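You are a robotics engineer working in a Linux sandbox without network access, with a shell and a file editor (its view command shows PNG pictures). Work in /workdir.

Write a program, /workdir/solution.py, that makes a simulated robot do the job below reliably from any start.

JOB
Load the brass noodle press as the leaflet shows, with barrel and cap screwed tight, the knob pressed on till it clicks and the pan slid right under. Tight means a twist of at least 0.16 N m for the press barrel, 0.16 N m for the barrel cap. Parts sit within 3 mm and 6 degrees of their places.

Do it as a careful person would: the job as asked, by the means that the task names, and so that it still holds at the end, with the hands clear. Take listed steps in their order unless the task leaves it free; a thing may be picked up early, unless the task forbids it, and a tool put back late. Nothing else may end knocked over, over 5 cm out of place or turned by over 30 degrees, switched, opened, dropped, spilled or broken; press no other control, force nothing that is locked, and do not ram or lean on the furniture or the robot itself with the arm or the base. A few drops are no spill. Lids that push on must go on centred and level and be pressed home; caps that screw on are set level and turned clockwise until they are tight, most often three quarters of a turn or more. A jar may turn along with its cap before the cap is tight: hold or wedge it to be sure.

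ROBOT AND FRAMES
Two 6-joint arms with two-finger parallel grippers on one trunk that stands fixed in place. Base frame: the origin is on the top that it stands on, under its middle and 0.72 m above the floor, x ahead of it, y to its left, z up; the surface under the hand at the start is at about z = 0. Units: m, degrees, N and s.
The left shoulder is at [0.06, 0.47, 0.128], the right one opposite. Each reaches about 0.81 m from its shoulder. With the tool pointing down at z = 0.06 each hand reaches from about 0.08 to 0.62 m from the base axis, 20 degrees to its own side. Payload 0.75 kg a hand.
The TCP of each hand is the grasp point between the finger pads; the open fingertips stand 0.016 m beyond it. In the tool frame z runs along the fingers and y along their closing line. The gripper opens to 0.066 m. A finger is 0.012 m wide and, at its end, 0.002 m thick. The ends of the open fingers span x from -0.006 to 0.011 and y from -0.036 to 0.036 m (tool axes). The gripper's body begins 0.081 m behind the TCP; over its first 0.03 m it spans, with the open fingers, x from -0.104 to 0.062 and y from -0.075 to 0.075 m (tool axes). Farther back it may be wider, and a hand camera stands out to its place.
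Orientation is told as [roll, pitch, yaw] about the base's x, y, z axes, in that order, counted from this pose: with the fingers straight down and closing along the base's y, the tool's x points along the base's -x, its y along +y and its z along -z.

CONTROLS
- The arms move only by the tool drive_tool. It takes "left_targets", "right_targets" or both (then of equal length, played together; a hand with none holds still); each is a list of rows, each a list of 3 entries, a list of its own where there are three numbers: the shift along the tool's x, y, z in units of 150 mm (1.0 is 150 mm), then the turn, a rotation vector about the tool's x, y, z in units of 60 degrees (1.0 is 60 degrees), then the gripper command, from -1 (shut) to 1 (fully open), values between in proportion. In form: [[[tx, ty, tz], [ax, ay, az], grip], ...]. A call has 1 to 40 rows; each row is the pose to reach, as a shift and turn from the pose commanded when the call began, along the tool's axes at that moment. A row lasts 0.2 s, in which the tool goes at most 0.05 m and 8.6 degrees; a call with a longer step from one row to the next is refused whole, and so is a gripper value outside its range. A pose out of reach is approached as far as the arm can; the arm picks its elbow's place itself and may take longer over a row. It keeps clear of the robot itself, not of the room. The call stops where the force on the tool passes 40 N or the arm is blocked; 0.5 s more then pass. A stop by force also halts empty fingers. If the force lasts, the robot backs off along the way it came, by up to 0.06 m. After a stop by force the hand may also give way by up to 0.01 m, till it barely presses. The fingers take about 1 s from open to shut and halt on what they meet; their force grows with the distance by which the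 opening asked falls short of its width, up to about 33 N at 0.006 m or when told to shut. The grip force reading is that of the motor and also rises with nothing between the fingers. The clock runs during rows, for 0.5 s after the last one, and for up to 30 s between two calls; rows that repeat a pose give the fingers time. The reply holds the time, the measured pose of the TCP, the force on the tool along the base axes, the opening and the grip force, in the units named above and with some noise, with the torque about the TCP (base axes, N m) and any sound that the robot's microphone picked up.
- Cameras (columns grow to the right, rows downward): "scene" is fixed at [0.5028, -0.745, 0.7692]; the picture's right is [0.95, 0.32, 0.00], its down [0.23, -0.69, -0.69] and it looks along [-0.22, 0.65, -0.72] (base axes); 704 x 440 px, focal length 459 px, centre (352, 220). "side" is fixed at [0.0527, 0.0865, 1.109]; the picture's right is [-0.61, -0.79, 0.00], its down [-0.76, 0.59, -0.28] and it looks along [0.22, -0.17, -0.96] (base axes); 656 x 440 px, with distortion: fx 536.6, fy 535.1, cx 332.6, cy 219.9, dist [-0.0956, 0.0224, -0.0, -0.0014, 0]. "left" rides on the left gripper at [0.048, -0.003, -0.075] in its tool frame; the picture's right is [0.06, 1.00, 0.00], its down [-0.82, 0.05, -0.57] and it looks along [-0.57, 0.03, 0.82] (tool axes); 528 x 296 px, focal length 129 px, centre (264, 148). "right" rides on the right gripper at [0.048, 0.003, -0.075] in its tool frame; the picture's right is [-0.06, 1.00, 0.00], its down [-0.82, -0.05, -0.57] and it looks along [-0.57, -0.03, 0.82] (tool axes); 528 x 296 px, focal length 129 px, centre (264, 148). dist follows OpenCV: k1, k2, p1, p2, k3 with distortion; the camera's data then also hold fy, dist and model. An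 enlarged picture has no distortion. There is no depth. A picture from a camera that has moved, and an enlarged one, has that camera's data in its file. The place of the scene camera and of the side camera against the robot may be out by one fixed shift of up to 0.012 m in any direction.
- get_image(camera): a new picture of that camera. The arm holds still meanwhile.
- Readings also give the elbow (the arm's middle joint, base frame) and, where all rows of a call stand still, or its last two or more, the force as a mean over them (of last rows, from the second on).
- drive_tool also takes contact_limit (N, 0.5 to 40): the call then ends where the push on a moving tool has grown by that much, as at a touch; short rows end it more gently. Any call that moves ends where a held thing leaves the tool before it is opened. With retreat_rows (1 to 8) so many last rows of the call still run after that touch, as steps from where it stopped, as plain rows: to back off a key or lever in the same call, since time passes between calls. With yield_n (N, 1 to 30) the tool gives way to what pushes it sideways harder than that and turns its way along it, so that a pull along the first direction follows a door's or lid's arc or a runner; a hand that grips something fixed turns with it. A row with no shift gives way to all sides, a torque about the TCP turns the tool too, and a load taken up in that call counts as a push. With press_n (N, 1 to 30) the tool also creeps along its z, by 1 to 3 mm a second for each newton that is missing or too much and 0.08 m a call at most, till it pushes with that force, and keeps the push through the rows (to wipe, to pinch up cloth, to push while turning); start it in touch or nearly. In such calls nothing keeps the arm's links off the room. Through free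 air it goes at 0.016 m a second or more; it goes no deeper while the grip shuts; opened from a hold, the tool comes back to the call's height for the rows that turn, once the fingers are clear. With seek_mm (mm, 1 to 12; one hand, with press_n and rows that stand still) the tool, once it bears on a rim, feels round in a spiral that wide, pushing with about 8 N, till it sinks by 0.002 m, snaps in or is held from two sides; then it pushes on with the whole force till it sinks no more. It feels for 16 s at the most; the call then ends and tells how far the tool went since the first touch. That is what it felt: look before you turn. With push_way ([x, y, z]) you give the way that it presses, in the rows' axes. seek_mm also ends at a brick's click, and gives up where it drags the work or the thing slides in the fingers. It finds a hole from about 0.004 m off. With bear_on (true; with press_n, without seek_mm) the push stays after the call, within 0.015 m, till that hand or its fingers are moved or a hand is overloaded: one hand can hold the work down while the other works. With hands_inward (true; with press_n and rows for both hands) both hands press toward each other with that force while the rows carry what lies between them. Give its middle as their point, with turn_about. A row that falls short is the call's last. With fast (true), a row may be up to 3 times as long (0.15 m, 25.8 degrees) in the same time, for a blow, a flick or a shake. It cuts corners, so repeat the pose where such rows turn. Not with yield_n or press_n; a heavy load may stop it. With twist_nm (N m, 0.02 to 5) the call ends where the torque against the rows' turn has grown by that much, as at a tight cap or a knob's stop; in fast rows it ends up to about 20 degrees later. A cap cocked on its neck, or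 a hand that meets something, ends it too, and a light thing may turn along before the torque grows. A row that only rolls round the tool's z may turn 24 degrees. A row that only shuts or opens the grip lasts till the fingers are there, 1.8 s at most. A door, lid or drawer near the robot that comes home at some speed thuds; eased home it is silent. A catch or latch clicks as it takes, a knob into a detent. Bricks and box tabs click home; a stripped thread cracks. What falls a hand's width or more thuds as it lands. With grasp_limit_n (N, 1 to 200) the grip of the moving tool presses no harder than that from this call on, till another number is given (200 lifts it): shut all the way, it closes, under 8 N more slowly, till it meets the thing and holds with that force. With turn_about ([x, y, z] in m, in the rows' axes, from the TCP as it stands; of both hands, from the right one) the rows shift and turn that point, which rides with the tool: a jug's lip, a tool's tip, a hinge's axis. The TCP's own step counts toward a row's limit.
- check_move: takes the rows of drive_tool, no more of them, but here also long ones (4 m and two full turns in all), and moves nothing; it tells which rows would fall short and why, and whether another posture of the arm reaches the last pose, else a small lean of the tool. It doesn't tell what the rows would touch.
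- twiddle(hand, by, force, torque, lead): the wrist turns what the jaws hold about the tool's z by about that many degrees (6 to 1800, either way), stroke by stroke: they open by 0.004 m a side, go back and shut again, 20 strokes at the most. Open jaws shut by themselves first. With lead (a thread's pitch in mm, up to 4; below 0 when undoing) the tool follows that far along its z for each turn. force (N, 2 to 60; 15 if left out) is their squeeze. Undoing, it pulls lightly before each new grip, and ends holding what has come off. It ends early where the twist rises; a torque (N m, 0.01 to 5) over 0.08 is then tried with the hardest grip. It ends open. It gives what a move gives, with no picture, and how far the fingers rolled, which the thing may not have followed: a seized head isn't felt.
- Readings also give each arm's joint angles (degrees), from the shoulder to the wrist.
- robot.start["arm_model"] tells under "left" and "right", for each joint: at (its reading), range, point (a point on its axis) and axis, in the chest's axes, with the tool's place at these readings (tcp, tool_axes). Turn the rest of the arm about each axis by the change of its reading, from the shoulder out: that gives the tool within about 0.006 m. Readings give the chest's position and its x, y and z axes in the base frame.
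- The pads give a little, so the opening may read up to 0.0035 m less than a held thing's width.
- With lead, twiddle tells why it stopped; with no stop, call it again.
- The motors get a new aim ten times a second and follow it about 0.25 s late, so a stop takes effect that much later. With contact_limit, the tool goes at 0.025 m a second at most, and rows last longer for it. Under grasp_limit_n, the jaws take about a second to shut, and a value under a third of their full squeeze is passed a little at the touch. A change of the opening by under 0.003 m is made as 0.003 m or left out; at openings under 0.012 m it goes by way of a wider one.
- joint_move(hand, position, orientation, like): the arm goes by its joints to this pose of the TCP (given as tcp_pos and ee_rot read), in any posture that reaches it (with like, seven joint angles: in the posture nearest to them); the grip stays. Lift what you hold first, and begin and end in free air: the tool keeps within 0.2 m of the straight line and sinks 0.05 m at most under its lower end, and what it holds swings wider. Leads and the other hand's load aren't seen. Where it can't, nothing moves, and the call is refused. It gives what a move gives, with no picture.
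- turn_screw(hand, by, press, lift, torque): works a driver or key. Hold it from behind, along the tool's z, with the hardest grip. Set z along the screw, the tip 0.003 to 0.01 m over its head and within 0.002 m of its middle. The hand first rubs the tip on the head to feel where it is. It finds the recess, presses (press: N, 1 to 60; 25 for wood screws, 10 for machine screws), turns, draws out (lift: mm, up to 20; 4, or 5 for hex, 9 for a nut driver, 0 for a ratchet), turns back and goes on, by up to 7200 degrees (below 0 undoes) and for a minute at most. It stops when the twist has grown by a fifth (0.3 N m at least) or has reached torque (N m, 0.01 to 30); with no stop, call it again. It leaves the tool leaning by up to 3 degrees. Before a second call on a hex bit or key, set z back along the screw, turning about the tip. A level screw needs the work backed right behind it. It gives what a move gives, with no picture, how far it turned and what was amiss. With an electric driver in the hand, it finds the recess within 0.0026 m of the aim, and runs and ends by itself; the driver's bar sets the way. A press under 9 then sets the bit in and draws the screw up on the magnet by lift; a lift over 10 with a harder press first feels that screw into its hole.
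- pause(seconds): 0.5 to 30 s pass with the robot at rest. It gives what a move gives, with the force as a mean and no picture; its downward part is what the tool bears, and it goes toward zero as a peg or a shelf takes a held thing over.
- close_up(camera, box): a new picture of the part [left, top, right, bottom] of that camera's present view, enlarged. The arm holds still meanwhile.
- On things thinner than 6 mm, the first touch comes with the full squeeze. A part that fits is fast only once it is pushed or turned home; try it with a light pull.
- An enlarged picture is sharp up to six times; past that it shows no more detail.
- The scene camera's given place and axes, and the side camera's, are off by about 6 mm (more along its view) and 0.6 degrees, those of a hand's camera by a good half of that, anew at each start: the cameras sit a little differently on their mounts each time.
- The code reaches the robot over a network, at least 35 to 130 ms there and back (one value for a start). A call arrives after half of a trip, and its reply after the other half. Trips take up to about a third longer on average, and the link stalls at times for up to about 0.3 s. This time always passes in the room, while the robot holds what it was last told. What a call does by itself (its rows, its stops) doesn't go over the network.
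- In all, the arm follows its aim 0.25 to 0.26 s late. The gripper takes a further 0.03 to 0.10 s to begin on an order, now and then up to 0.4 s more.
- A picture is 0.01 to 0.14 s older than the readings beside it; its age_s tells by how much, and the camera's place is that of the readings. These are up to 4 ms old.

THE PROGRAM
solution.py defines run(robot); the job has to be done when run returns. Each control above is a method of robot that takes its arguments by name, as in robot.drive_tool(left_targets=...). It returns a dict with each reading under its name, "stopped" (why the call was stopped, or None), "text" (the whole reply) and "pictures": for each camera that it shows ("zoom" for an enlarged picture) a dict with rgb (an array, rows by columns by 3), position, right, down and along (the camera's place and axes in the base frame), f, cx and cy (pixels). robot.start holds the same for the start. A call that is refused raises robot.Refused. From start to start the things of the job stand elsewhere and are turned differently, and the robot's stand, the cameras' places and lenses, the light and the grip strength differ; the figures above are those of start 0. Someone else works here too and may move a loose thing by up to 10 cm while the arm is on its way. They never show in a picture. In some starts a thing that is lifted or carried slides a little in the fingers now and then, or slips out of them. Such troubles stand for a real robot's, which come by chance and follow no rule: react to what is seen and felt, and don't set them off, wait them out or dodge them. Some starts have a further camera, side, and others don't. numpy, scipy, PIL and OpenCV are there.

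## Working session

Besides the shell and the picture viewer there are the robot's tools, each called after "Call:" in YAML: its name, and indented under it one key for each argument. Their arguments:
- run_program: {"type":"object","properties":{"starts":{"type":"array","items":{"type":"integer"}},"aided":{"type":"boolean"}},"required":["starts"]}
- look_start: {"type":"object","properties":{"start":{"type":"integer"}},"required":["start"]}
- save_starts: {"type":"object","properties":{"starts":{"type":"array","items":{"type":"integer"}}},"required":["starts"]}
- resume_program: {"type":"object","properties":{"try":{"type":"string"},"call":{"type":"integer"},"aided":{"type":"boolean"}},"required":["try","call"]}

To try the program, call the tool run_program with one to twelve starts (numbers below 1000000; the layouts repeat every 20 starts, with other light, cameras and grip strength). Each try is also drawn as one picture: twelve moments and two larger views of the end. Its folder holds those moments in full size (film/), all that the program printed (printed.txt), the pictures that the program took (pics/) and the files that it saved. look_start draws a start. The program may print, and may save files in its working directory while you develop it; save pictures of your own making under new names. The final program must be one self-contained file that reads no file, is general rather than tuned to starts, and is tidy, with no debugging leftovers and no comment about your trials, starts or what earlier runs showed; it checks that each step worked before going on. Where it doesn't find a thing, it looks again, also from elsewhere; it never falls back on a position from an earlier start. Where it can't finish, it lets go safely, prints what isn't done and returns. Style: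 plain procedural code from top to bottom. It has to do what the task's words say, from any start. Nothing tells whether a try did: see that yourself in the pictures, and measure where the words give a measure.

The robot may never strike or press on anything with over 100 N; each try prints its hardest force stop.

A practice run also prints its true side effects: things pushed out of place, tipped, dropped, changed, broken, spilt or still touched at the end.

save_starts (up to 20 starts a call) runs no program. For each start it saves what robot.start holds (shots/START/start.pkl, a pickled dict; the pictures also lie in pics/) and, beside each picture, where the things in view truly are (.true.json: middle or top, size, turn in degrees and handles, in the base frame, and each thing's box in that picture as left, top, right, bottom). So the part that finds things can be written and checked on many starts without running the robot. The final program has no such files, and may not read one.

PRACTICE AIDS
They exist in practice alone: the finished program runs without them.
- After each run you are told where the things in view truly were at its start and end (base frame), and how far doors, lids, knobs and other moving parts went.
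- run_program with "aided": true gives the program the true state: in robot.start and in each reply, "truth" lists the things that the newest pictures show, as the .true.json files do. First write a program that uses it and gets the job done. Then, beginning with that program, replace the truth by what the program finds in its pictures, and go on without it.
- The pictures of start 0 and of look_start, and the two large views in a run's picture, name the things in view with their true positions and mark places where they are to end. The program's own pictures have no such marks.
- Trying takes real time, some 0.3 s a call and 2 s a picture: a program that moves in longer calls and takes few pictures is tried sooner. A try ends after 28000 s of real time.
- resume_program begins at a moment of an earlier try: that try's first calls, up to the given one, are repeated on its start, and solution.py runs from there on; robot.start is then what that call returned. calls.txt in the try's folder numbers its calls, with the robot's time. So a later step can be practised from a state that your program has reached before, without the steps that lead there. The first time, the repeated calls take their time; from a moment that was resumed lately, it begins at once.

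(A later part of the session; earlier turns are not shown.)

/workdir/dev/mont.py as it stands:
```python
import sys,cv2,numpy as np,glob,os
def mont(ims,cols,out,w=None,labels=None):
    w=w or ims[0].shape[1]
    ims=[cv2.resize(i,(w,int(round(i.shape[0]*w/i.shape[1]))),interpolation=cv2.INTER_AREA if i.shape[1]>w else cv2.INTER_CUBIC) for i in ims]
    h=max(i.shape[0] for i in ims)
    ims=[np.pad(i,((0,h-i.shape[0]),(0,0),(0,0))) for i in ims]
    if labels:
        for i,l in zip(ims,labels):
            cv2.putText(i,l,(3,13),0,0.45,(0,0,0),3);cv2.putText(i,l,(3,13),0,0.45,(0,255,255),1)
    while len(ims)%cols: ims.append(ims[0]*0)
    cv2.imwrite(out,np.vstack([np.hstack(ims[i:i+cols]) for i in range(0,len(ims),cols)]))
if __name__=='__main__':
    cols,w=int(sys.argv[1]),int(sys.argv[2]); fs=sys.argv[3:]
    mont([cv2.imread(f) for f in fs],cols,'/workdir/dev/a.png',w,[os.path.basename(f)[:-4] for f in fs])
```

```bash
cd /workdir && grep -v steer runs/031_start2/log.txt | sed 's/ sd .*//'; cat runs/031_start2/printed.txt
```

```text
[667 628s] PLAN pan right 15 22.5 None 0.2s
[669 633s]  fit pan 0.68 n154 moved [ 1.34 -1.84 -2.45] [-0.16 -0.19 -0.1 ]
[671 635s]  fit pan 0.55 n130 moved [-0.62 -0.78 -0.53] [0.44 0.17 0.39]
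[675 638s]   creep [-0.36  1.86 16.19] -> [-0.14  0.13 -0.29] rot [-0.61 -0.25 -0.75] in 4 elbow 111
[676 638s]  fit pan 0.74 n123 moved [-0.07 -0.19 -0.23] [ 0.27 -0.44 -0.33]
[682 642s]   creep [ 0.46  0.48 26.28] -> [ 0.83 -0.14 -0.43] rot [-1.15  0.18 -0.21] in 6 elbow 113
[683 642s]  fit pan 0.79 n116 moved [0.   0.01 0.51] [-0.02 -0.39  0.24]
[687 646s]   creep [ 0.76 -0.19  6.98] -> [-0.29 -0.21 -0.46] rot [-0.89  0.71 -0.39] in 4 elbow 114
[689 649s]    at [  79.01 -321.25   35.58] [ 0.02 -1.23 98.14] [0.1, -0.2, -6.7]
[690 649s]  fit work 0.84 n125 moved [-0.26  0.41  0.51] [-0.03 -0.39 -0.01]
[692 660s]    at [-103.21   -2.93   48.04] [-0.04  0.12 -0.17] [-1.1, -8.5, -1.6]
[693 660s]  fit work 0.00 n0 moved [0. 0. 0.] [ 0.  0. -0.]
[694 660s]  fit work 0.67 n137 moved [ 0.65 -0.19 -0.66] [ 0.01  0.   -0.08]
[695 660s]  fit work 0.74 n56 moved [ 0.11  0.09 -0.51] [ 0.03 -0.13 -0.04]
[695 660s]  fit work 0.65 n236 moved [0.18 0.13 0.57] [ 1.33  0.21 -0.57]
[696 662s]    at [-103.02    1.93   28.58] [ 0.28 -0.2  -0.01] [-1.5, -8.0, -2.2]
[697 663s]    at [-103.02    2.42   28.78] [ 0.28 -0.21 -0.02] [-0.5, -4.6, -2.0]
[698 664s]    at [-103.02    2.42   28.78] [ 0.28 -0.21 -0.02] [1.5, 5.2, -1.0]
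[699 664s]    at [-103.56    1.26   28.58] [-0.03 -0.09  0.28] [1.7, 4.5, -0.6]
[700 664s]  fit work 0.00 n0 moved [0. 0. 0.] [ 0.  0. -0.]
[701 664s]  fit work 0.65 n124 moved [ 0.6  -0.15 -0.54] [-0.01  0.02 -0.07]
[702 664s]  fit work 0.74 n59 moved [ 0.11  0.13 -0.48] [ 0.04 -0.12 -0.05]
[702 664s]  fit work 0.61 n246 moved [ 0.6  -0.15  0.67] [ 1.11  0.86 -0.7 ]
[703 666s]    at [-104.37   -0.33   16.43] [-0.02  0.09  0.07] [0.3, 1.7, 0.5]
[704 666s]  fit work 0.00 n0 moved [0. 0. 0.] [ 0.  0. -0.]
[705 666s]  fit work 0.66 n129 moved [ 0.37 -0.07 -0.39] [ 0.    0.02 -0.06]
[706 666s]  fit work 0.75 n65 moved [ 0.23  0.11 -0.78] [ 0.03 -0.22 -0.03]
[706 666s]  fit work 0.63 n251 moved [-0.02 -0.38 -0.33] [ 0.11 -0.2  -0.01]
[707 667s]    at [-104.39   -1.04   15.82] [-0.01 -0.11  0.06] [-0.7, -0.3, 0.3]
[708 668s]    at [-100.2    -3.01   13.41] [-0.43  0.02  0.17] [-2.0, -6.9, -2.6]
[709 669s]    at [-97.11  -0.48  16.5 ] [-0.44  0.02  0.02] [-2.0, -8.9, -2.3]
[710 670s]    at [-88.46  -1.5   16.71] [-0.17  0.04 -0.48] [-1.1, -3.1, -0.6]
[711 670s]    at [-84.91   0.06  17.17] [ 0.   -0.12  0.01] [-2.4, -8.4, -1.0]
[712 671s]    at [-81.47   0.58  17.43] [ 0.09 -0.11 -0.1 ] [-2.7, -8.7, -2.8]
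[713 672s]    at [-74.1    0.02  16.07] [ 0.06 -0.07 -0.2 ] [-1.9, -8.5, -2.0]
[714 673s]    at [-67.14   0.09  16.67] [0.2  0.31 0.28] [-2.2, -9.0, -2.7]
[715 673s]    at [-60.33   0.03  17.56] [-0.32  0.11  0.15] [-1.9, -4.6, -0.9]
[716 674s]    at [-59.27   0.48  17.43] [-0.22  0.12  0.15] [-2.7, -8.4, -2.0]
[717 675s]    at [-57.66   0.97  16.32] [-0.01  0.01 -0.24] [-2.2, -5.0, 0.4]
[721 680s]  fit pan 0.45 n132 moved [ 2.03 -0.06 -0.02] [-0.06 -0.28  0.85]
[724 683s]   creep [-3.29  2.61 14.93] -> [ 0.59  0.69 10.32] rot [ 0.25 -0.74 -0.72] in 3 elbow 78
[725 683s]  fit pan 0.42 n133 moved [-0.24 -0.06 -0.53] [-0.    0.16  0.02]
[727 684s]   creep [ 0.76  0.78 35.94] -> [ 0.12  0.33 23.51] rot [ 0.94 -0.87 -0.52] in 2 elbow 80
[728 684s]  fit pan 0.45 n142 moved [ 0.2   0.09 -0.03] [-0.21 -0.   -0.07]
[736 691s]   creep [-0.08  0.06 31.55] -> [-0.05  0.    0.63] rot [ 1.07 -0.83 -0.63] in 8 elbow 83
[738 692s]  fit work 0.91 n50 moved [-0.9  -0.41 -0.37] [-0.01  0.02 -0.02]
[739 692s]  fit work 0.59 n177 moved [ 0.25 -0.11 -0.34] [-0.01  0.02 -0.07]
[740 692s]  fit work 0.68 n171 moved [-0.07  0.03 -0.26] [-0.1   0.15  0.  ]
[740 692s]  fit work 0.52 n173 moved [ 1.48 -0.47 -1.4 ] [-0.63 -1.43  0.24]
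[740 692s]  fit work 0.55 n185 moved [ 2.31  0.13 -2.  ] [ 0.89  0.83 -0.74]
[741 694s]    at [-54.31   0.64  14.44] [-0.61 -0.93  0.94] [2.1, 3.9, 6.1]
[742 695s]    at [-54.72   0.35  12.79] [-0.18 -0.14  0.29] [0.7, 2.6, 5.2]
[743 696s]    at [-54.51   0.47  12.42] [ 0.03 -0.05  0.02] [1.6, 4.6, 5.2]
[744 696s]    at [-54.6    0.54  12.24] [0.13 0.05 0.03] [1.3, 4.2, 3.3]
[745 697s]    at [-54.57   0.43  12.17] [0.13 0.15 0.03] [0.8, 4.3, 4.6]
[746 698s]    at [-54.55   0.27  12.21] [ 0.13  0.25 -0.07] [0.2, 3.3, 2.9]
[747 699s]    at [-49.92  -2.42  11.77] [-0.3   0.62  0.17] [-2.2, -2.7, -0.3]
[748 700s]    at [-44.78  -2.88  14.1 ] [-0.31  0.1  -0.24] [-2.0, -7.1, -2.6]
[749 700s]    at [-44.2   -2.67  14.5 ] [-0.3  -0.02 -0.65] [-2.5, -8.0, -1.8]
[750 701s]    at [-42.67  -0.8   14.62] [ 0.19 -0.03 -0.69] [0.0, 1.1, 0.4]
[751 702s]    at [-41.02  -0.58  14.25] [ 0.16  0.01 -0.18] [-0.4, -2.5, -0.2]
[752 703s]    at [-36.78  -2.03  13.2 ] [-0.06  0.05 -0.1 ] [-2.5, -8.4, -0.1]
[753 703s]    at [-33.56  -0.21  13.32] [ 0.13  0.05 -0.09] [-2.7, -8.4, -0.7]
[754 704s]    at [-28.72  -0.46  12.98] [ 0.1   0.19 -0.1 ] [-2.5, -8.0, 0.4]
[758 709s]  fit pan 0.78 n103 moved [0.71 0.39 0.5 ] [ 0.13 -0.01 -0.18]
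[761 712s]   creep [-1.74  0.12 14.01] -> [0.83 0.03 8.96] rot [ 0.68 -0.3  -0.06] in 3 elbow 82
[762 712s]  fit pan 0.81 n107 moved [-0.57  0.15 -0.18] [ 0.2   0.19 -0.17]
[763 712s]   creep [ 1.3  -0.27 32.95] -> [ 0.66  1.49 29.71] rot [ 1.23 -0.41  0.34] in 1 elbow 83
[764 712s]  fit pan 0.79 n112 moved [-0.09  0.23  0.03] [0.16 0.05 0.07]
[774 720s]   creep [ 0.73  1.44 37.61] -> [ 0.4  -0.43 -0.48] rot [ 0.73 -0.44  0.11] in 10 elbow 86
[776 722s]  fit work 0.84 n70 moved [-1.64 -0.38 -0.63] [-0.01 -0.06  0.06]
[777 722s]  fit work 0.62 n214 moved [ 0.38 -0.24 -0.27] [-0.06  0.02 -0.06]
[778 722s]  fit work 0.76 n265 moved [-0.05  0.08 -0.  ] [-0.1   0.15 -0.02]
[778 722s]  fit work 0.64 n136 moved [ 0.13 -0.14  0.41] [ 0.26 -0.13  0.05]
[779 723s]    at [-28.76  -0.34  13.33] [0.45 0.12 0.13] [-1.9, -5.8, 2.6]
[780 724s]    at [-26.75   0.9   13.42] [0.03 0.06 0.67] [-2.5, -8.9, 3.4]
[781 725s]    at [-24.86   0.65  13.63] [-0.06  0.06  0.43] [-3.1, -6.0, 3.0]
[782 726s]    at [-19.05  -0.58  13.65] [-0.07 -0.03  0.02] [-2.7, -7.0, 3.5]
[783 726s]    at [-12.73  -1.19  13.57] [-0.29  0.01 -0.07] [-3.1, -6.9, 4.0]
[784 727s]    at [-8.04 -1.14 13.67] [-0.22 -0.38 -0.02] [-3.4, -7.6, 6.8]
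[785 728s]    at [-5.38  0.5  13.29] [ 0.03 -0.26  0.19] [-3.6, -1.2, 9.0]
[786 729s]    at [-5.17  1.54 12.86] [0.02 0.16 0.28] [-7.0, -11.4, 6.3]
[787 730s]    at [-5.12  2.15 12.68] [0.11 0.37 0.41] [-8.2, -11.1, 6.6]
[788 730s]    at [-5.18  2.11 12.62] [0.02 0.47 0.36] [-12.0, -11.5, 8.0]
[789 731s]    at [-5.11  3.13 12.56] [0.19 0.48 0.64] [-13.8, -6.1, 11.1]
[790 732s]    at [-5.11  2.92 12.48] [0.1  0.48 0.6 ] [-16.6, -13.2, 10.3]
[791 733s]    at [-5.3   3.18 12.89] [0.01 0.48 0.56] [0.8, 4.7, -0.8]
[792 735s]    at [-4.19  3.21 15.83] [-0.27 -0.95  0.87] [-10.4, 0.6, -0.9]
[793 737s]    at [-4.13  3.28 17.07] [-0.26 -1.37  0.67] [-4.0, -2.7, -2.3]
[796 740s]  fit work 0.63 n169 moved [-1.37 -0.33 -0.19] [-0.02 -0.08  0.04]
[797 740s]  fit work 0.75 n194 moved [ 0.08 -0.01  0.04] [-0.04  0.14 -0.04]
[798 740s]  fit work 0.79 n237 moved [ 0.13 -0.03 -0.4 ] [-0.11  0.09 -0.03]
[798 740s]  fit pan 0.63 n117 moved [-3.73  1.25  0.06] [-2.11 -0.19 -0.47]
[798 740s]  fit pan 0.67 n128 moved [ 3.21 -1.45  1.16] [-2.5  -1.92 -0.51]
Traceback (most recent call last):
  File "solution.py", line 1828, in run
    slide_pan(world,'pan')
    ~~~~~~~~~^^^^^^^^^^^^^
  File "solution.py", line 1694, in slide_pan
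    raise Setback(f"the pan lies {norm(off) / MM:.1f} mm off its place")
<run_path>.Setback: the pan lies 7.5 mm off its place
```

```bash
cd /workdir && ls runs/031_start2/ | tr '\n' ' '; python3 dev/mont.py 2 800 $(ls runs/031_start2/ov_* | tail -9 | head -9 | sed -n '1,2p;4,9p')
```

```text
calls.txt film film.png log.txt ov_001_pan.jpg ov_002_pan.jpg ov_003_pan.jpg ov_004_pan.jpg ov_005_work.jpg ov_006_work.jpg ov_007_work.jpg ov_008_work.jpg ov_009_work.jpg ov_010_work.jpg ov_011_work.jpg ov_012_work.jpg ov_013_work.jpg ov_014_work.jpg ov_015_work.jpg ov_016_work.jpg ov_017_work.jpg ov_018_work.jpg ov_019_work.jpg ov_020_work.jpg ov_021_work.jpg ov_022_work.jpg ov_023_work.jpg ov_024_pan.jpg ov_025_pan.jpg ov_026_pan.jpg ov_027_work.jpg ov_028_work.jpg ov_029_work.jpg ov_030_work.jpg ov_031_work.jpg ov_032_work.jpg ov_033_work.jpg ov_034_work.jpg ov_035_work.jpg ov_036_pan.jpg ov_037_pan.jpg ov_038_pan.jpg ov_039_work.jpg ov_040_work.jpg ov_041_work.jpg ov_042_work.jpg ov_043_work.jpg ov_044_work.jpg ov_045_work.jpg ov_046_work.jpg ov_047_work.jpg ov_048_pan.jpg ov_049_pan.jpg ov_050_pan.jpg ov_051_pan.jpg ov_052_pan.jpg ov_053_pan.jpg pics printed.txt solution.py 
```

View /workdir/dev/a.png

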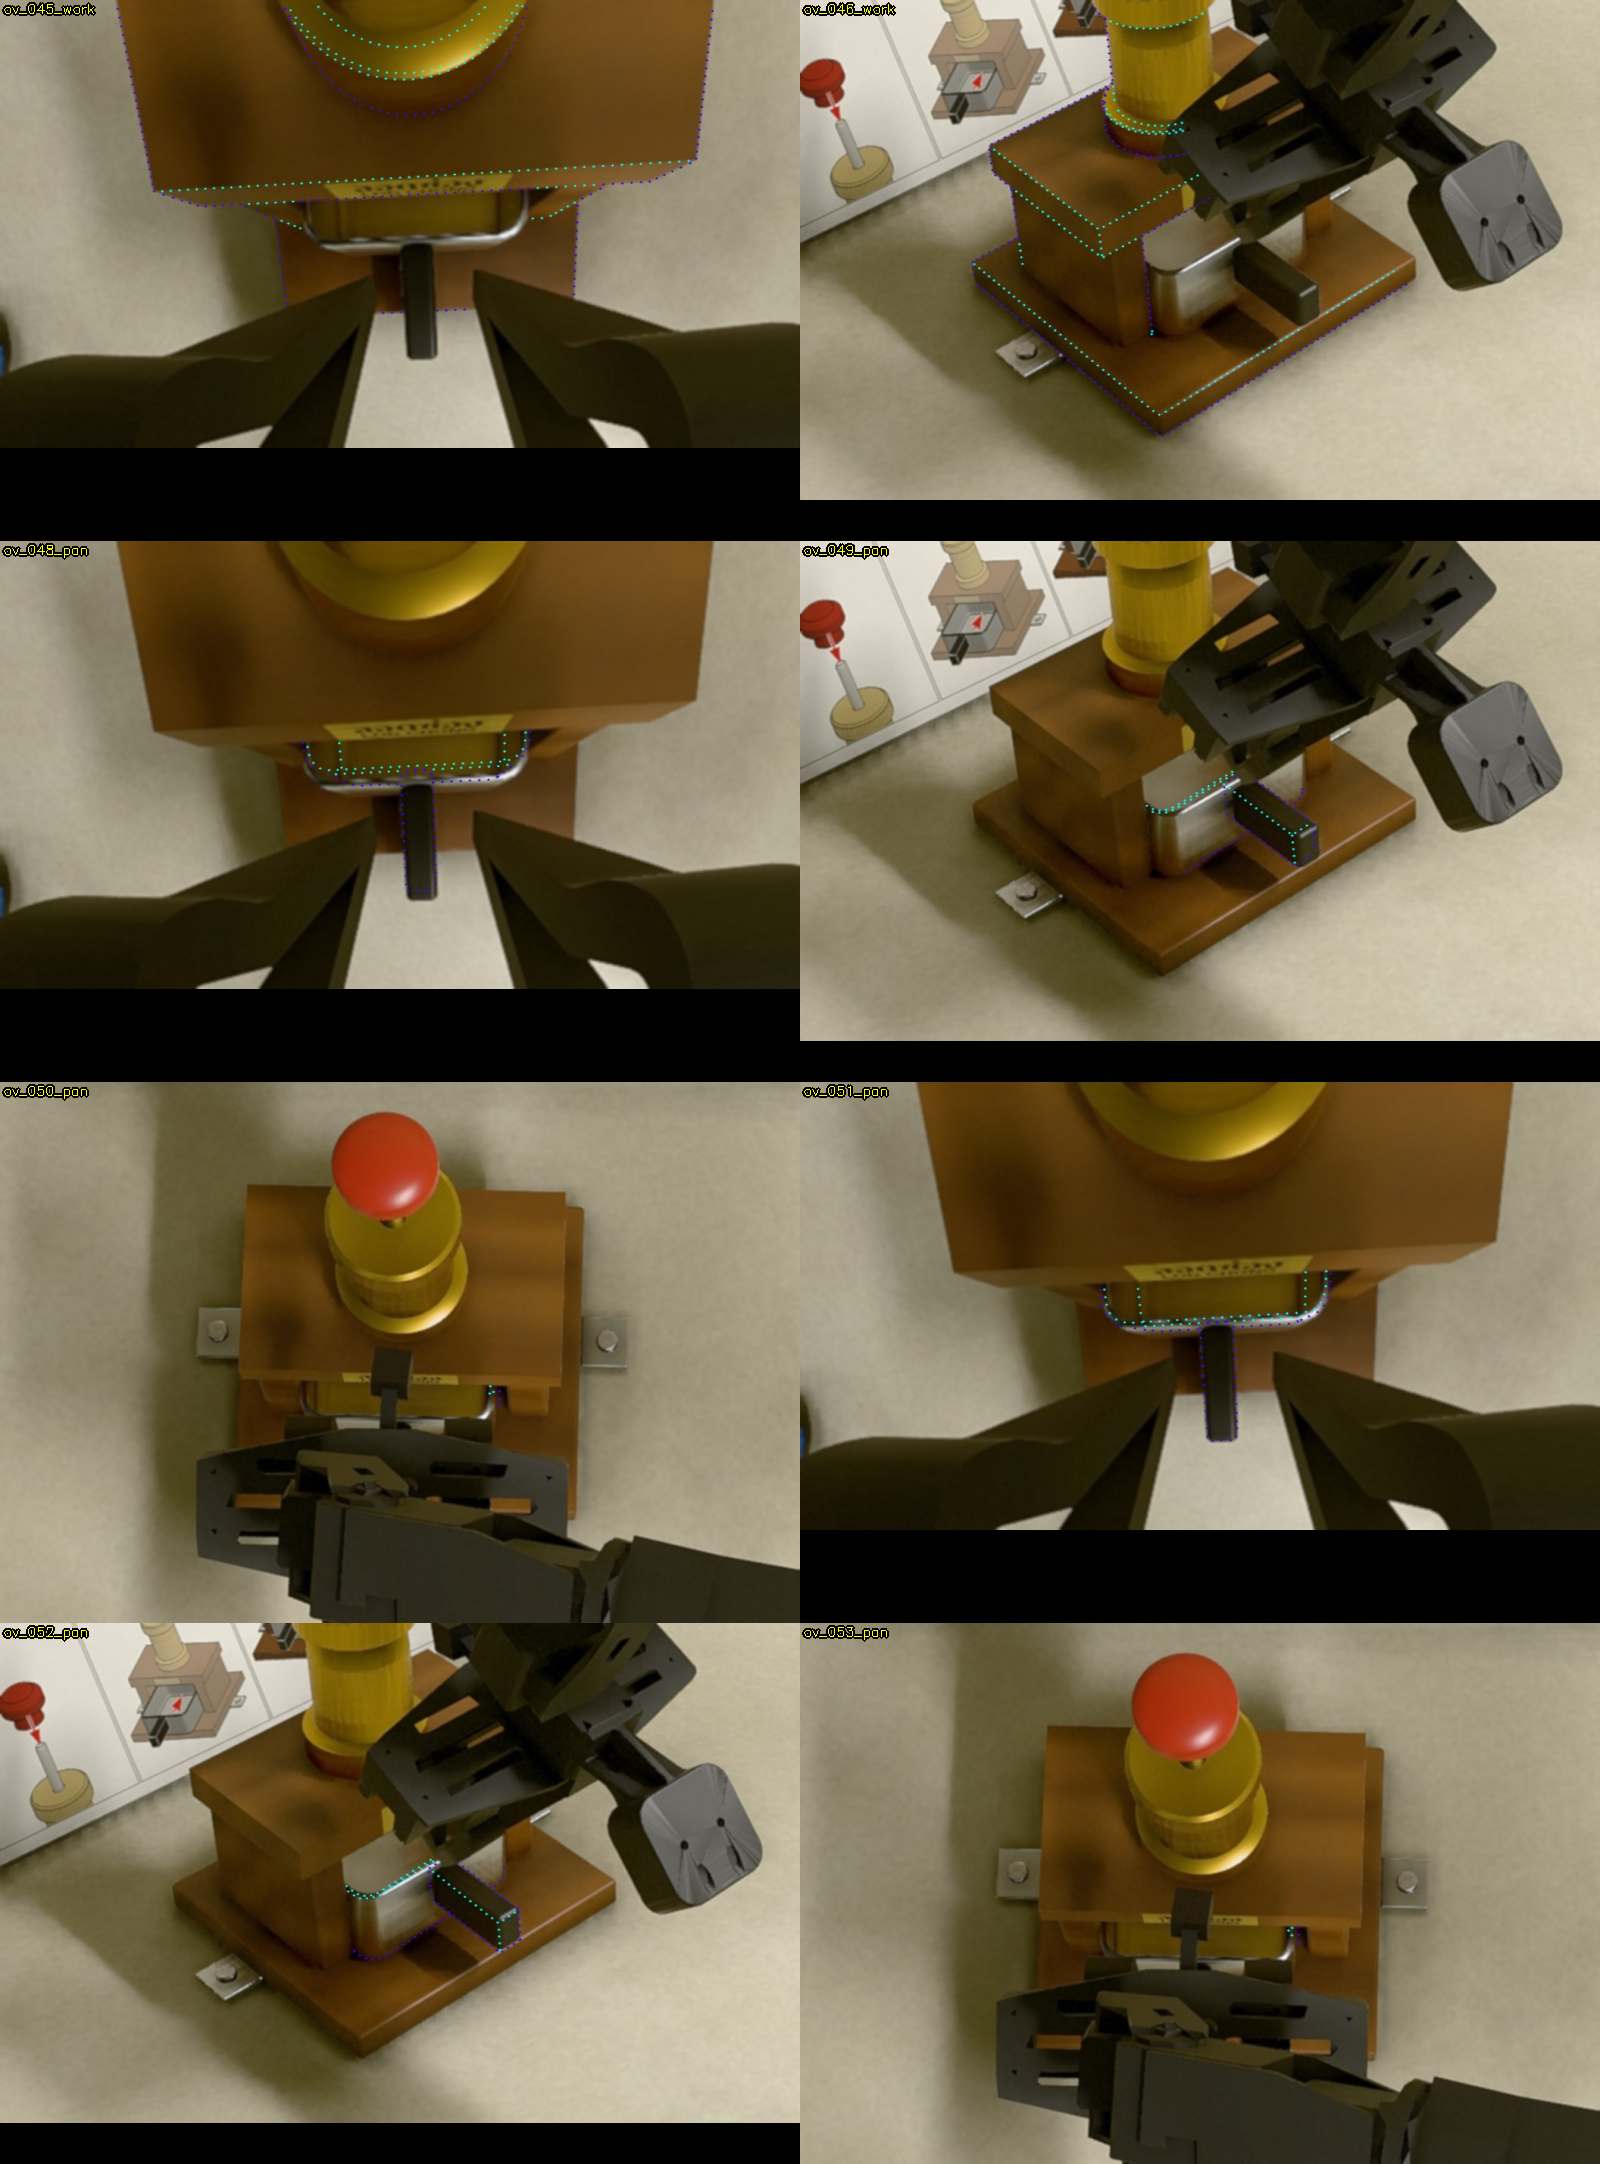

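```bash
cd /workdir && wc -l src/*.py dev/*.py && cat build.sh && cat src/1_geom.py src/2_shapes.py
```

```text
    97 src/1_geom.py
   119 src/2_shapes.py
   267 src/3_vision.py
   229 src/4_arm.py
   125 src/5_room.py
   204 src/6_look.py
   132 src/7_find.py
   247 src/8_handle.py
   325 src/9_job.py
    11 dev/an1.py
    13 dev/an10.py
    18 dev/an2.py
    18 dev/an3.py
    46 dev/an4.py
    26 dev/an5.py
    29 dev/an6.py
    88 dev/an7.py
    30 dev/an8.py
    11 dev/an9.py
    25 dev/data.py
    38 dev/dbg.py
    23 dev/exp1.py
    40 dev/exp10.py
     5 dev/exp11.py
    24 dev/exp12.py
    38 dev/exp13.py
    24 dev/exp14.py
     4 dev/exp15.py
    31 dev/exp2.py
    17 dev/exp3.py
    21 dev/exp4.py
    25 dev/exp5.py
    21 dev/exp6.py
    30 dev/exp7.py
    33 dev/exp8.py
    39 dev/exp9.py
    42 dev/hooks.py
    44 dev/kin0.py
    13 dev/load.py
    14 dev/mont.py
    21 dev/survey0.py
    12 dev/t1.py
    21 dev/t2.py
     8 dev/t3.py
     9 dev/t4.py
     9 dev/t5.py
    12 dev/t6.py
    21 dev/t7.py
     8 dev/t8.py
    76 dev/vis0.py
  2783 total
#!/bin/bash
# usage: build.sh            final program
#        build.sh dev/x.py   with development hooks
cd /workdir
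if [ $# -eq 0 ]; then cat src/*.py > solution.py; else cat src/*.py dev/hooks.py "$@" > solution.py; fi
python3 -m py_compile solution.py && python3 -m pyflakes solution.py 2>/dev/null | head
"""Loads the brass noodle press in the leaflet's order: die cup, dough, barrel,
piston, cap, knob, pan.

Everything is found by fitting the outlines of small 3D models to the pictures.
The stand is fixed to the table, so its outline also tells where each hand
truly is. Poses are 4 x 4 matrices in the base frame; lengths are in metres
(model shapes in millimetres) and angles in radians.
"""
import cv2
import numpy as np
from scipy.optimize import least_squares
from scipy.spatial.transform import Rotation

MM = 0.001
DEG = np.pi / 180
X, Y, Z = range(3)


# ---------------------------------------------------------------- poses

def norm(v):
    return np.linalg.norm(v, axis=-1)


def unit(v):
    return v / np.maximum(norm(v), 1e-12)[..., None]


def ramp(value, zero, one):
    return np.clip((value - zero) / (one - zero), 0, 1)


def shift(x, y, z):
    x, y, z = np.broadcast_arrays(x, y, z)
    pose = np.tile(np.eye(4), x.shape + (1, 1))
    pose[..., :3, 3] = np.stack([x, y, z], -1)
    return pose


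def turn(axis, angle):
    i, j = (axis + 1) % 3, (axis + 2) % 3
    pose = np.tile(np.eye(4), np.shape(angle) + (1, 1))
    pose[..., i, i] = pose[..., j, j] = np.cos(angle)
    pose[..., j, i] = np.sin(angle)
    pose[..., i, j] = -np.sin(angle)
    return pose


def from_vector(vector):
    """The pose made of a shift and a rotation vector."""
    pose = shift(*vector[:3])
    pose[:3, :3] = Rotation.from_rotvec(vector[3:]).as_matrix()
    return pose


def to_vector(pose):
    return np.r_[pose[:3, 3], Rotation.from_matrix(pose[:3, :3]).as_rotvec()]


def inv(pose):
    return np.linalg.inv(pose)


def apply(pose, points):
    points = np.asarray(points, float)
    if pose.ndim == 2:
        return points @ pose[:3, :3].T + pose[:3, 3]
    return points @ np.swapaxes(pose[..., :3, :3], -1, -2) + pose[..., None, :3, 3]


def lean_of(pose):
    """The angle between a pose's z axis and the vertical."""
    return np.arccos(np.clip(pose[..., 2, 2], -1, 1))


def heading_of(pose):
    return np.arctan2(pose[..., 1, 0], pose[..., 0, 0])


def levelled(pose):
    """The pose stood upright by the shortest turn about its origin."""
    axis = np.cross(pose[:3, Z], [0, 0, 1.0])
    out = from_vector(np.r_[0, 0, 0, unit(axis) * lean_of(pose)]) @ pose
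    out[:3, 3] = pose[:3, 3]
    return out


def raised(pose, height):
    return shift(0, 0, height) @ pose


DOWN = turn(Y, np.pi)


def hand_pose(x, y, z, heading=0.0, tilt=0.0):
    """Fingers down, then swung by tilt toward the heading."""
    return shift(x, y, z) @ turn(Z, heading) @ turn(Y, -tilt) @ DOWN


# ---------------------------------------------------------------- models

WOOD, BRASS, GREEN, RED, WHITE, STEEL, BLACK, ROBOT = range(8)


def loft(rings, paint):
    """A skin of four-sided faces over rings of points, from the bottom up."""
    points = np.array(rings, float) * MM
    ahead = np.roll(points, -1, 1)
    faces = np.stack([points[:-1], ahead[:-1], ahead[1:], points[1:]], 2).reshape(-1, 4, 3)
    index = np.arange(len(faces)).reshape(len(points) - 1, -1)
    first = 0 if np.allclose(points[0], points[-1]) else 1
    edges = np.concatenate([np.stack([points[first:-1], ahead[first:-1]], 2).reshape(-1, 2, 3),
                            faces[:, [0, 3]]])
    sides = np.concatenate([np.stack([np.roll(index, 1, 0)[first:], index[first:]], 2).reshape(-1, 2),
                            np.stack([index, np.roll(index, 1, 1)], 2).reshape(-1, 2)])
    normals = unit(np.cross(faces[:, 2] - faces[:, 0], faces[:, 3] - faces[:, 1]))
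    sharp = np.sum(normals[sides[:, 0]] * normals[sides[:, 1]], 1) < 0.75
    return dict(faces=faces, normals=normals, paint=np.full(len(faces), paint),
                edges=edges, sides=sides, sharp=sharp)


def lathe(profile, paint, facets=40):
    """A round body from (radius, height) pairs."""
    angle = np.arange(facets) * 2 * np.pi / facets
    circle = np.c_[np.cos(angle), np.sin(angle)] * (1 + (np.pi / facets) ** 2 / 3)
    return loft([np.c_[r * circle, np.full(facets, z)] for r, z in profile], paint)


def oblong(xs, ys, z, radius=0.0, inset=0.0):
    """A ring of points round a rectangle whose corners have the given radius."""
    steps = np.linspace(0, np.pi / 2, 4) if radius else np.array([np.pi / 4])
    corners = [(xs[1] - radius, ys[1] - radius), (xs[0] + radius, ys[1] - radius),
               (xs[0] + radius, ys[0] + radius), (xs[1] - radius, ys[0] + radius)]
    return np.array([(x + (radius - inset) * np.cos(a), y + (radius - inset) * np.sin(a), z)
                     for k, (x, y) in enumerate(corners) for a in steps + k * np.pi / 2])


def solid(rings, paint):
    """A loft with both ends closed."""
    ends = [np.tile(np.mean(ring, 0), (len(ring), 1)) for ring in (rings[0], rings[-1])]
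    return loft([ends[0], *rings, ends[1]], paint)


def block(xs, ys, zs, paint, radius=0.0):
    """A box, its edges rounded by the given radius."""
    bevel = np.array([(0, 0.99), (0.29, 0.29), (1, 0)] if radius else [(0, 0)]) * radius
    levels = [(zs[0] + rise, inset) for rise, inset in bevel]
    levels += [(zs[1] - rise, inset) for rise, inset in bevel[::-1]]
    return solid([oblong(xs, ys, z, radius, inset) for z, inset in levels], paint)


def join(*bodies):
    first = np.cumsum([0] + [len(body["faces"]) for body in bodies])
    whole = {key: np.concatenate([body[key] for body in bodies]) for key in bodies[0]}
    whole["sides"] = np.concatenate([body["sides"] + n for body, n in zip(bodies, first)])
    return whole


def moved(body, pose):
    return dict(body, faces=apply(pose, body["faces"]), edges=apply(pose, body["edges"]),
                normals=body["normals"] @ pose[:3, :3].T)


# Sections of a finger in the tool frame: z, x from, x to, thickness.
FINGER = np.array([(-70, -20, 29, 22), (-46, -14, 29, 22), (-38, -12, 22, 22),
                   (-25, -8.7, 16, 18.8), (15.3, -2.1, 7.5, 1.9)])


def fingers(opening, sections=FINGER, paint=ROBOT):
    gap = opening / MM / 2
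    return join(*[solid([oblong((x0, x1), sorted((side * gap, side * (gap + thick))), z)
                         for z, x0, x1, thick in sections], paint) for side in (1, -1)])


# Each thing's origin is in the middle of its foot. The pan goes into the stand along +x.
SHAPES = {
    "stand": join(
        block((-42, 42), (-70, 70), (74, 90), WOOD),
        block((-85, 62), (-78, 78), (0, 14), WOOD, 2),
        block((-40, 40), (46, 63.6), (12, 76), WOOD, 2),
        block((-40, 40), (-63.6, -46), (12, 76), WOOD, 2),
        lathe([(20.1, 90), (23.5, 90), (23.5, 96.5), (23, 97), (20.6, 97), (20.1, 96.5), (20.1, 90)], BRASS)),
    "die cup": lathe([(0, 0), (18.4, 0), (19, 0.6), (19, 16.3), (18.3, 17), (17.3, 17),
                      (17.3, 2), (0, 2)], BRASS),
    "dough": lathe([(0, 0), (12.6, 0), (15, 2.4), (15, 42.4), (12.6, 44.8), (0, 44.8)], GREEN),
    "barrel": lathe([(24.7, 0), (27.4, 0), (28.1, 0.7), (28.1, 13.7), (27.4, 14.4), (22.9, 14.4),
                     (22.9, 79), (21.9, 80), (21, 80), (20.5, 8), (24.7, 8), (24.7, 0)], BRASS),
    "piston": join(lathe([(0, 0), (18.5, 0), (18.9, 0.4), (18.9, 10.7), (0, 10.7)], WHITE),
                   lathe([(0, 9), (4.9, 9), (4.9, 86.5), (3.4, 88), (0, 88)], STEEL, 20)),
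    "cap": lathe([(5.6, 11.5), (24, 11.5), (24, 0), (27.8, 0), (27.8, 14.4), (25.8, 16.4),
                  (5.6, 16.4), (5.6, 11.5)], BRASS),
    "knob": lathe([(0, 0), (14, 0), (14, 14.8), (19, 14.8), (21, 16.8), (21, 25.8), (19.5, 28.3),
                   (13, 30.6), (0, 31.2)], RED),
    "pan": join(solid([oblong((-50, 50), (-43, 43), z, 9, inset)
                       for z, inset in [(0, 1), (1, 0), (40, 0), (40, 1.6), (2, 1.6)]], STEEL),
                block((-98.5, -50), (-6, 6), (18.5, 37.5), BLACK)),
    "leaflet": block((0, 3), (-210, 210), (0, 305), WHITE),
    "saucer": lathe([(0, 0), (40, 0), (42, 5), (41, 6), (0, 6)], WHITE),
    "colander": lathe([(0, 0), (55, 0), (50, 18), (76, 40), (98, 75), (112, 122), (118, 125), (110, 125),
                       (96, 75), (74, 42), (48, 20), (0, 20)], STEEL, 28),
}

# The leans (degrees) at which a thing can rest on the table, the likeliest first.
LEANS = {"die cup": (0, 180, 90), "dough": (0, 90), "barrel": (94.6, 0, 180), "piston": (0, 100.5),
         "cap": (0, 180), "knob": (0, 180, 70), "pan": (0,), "leaflet": (30,), "saucer": (0,), "colander": (0,)}


def middle_of(name):
    points = SHAPES[name]["faces"].reshape(-1, 3)
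    return np.array([0, 0, points[:, Z].max() / 2])


def at_rest(name, place, lean, heading=0.0):
    """The pose of a thing resting on the table with its middle over a place."""
    pose = shift(*place[:2], 0) @ turn(Z, heading) @ turn(Y, lean * DEG) @ shift(*-middle_of(name))
    return raised(pose, -apply(pose, SHAPES[name]["faces"])[..., Z].min())
```

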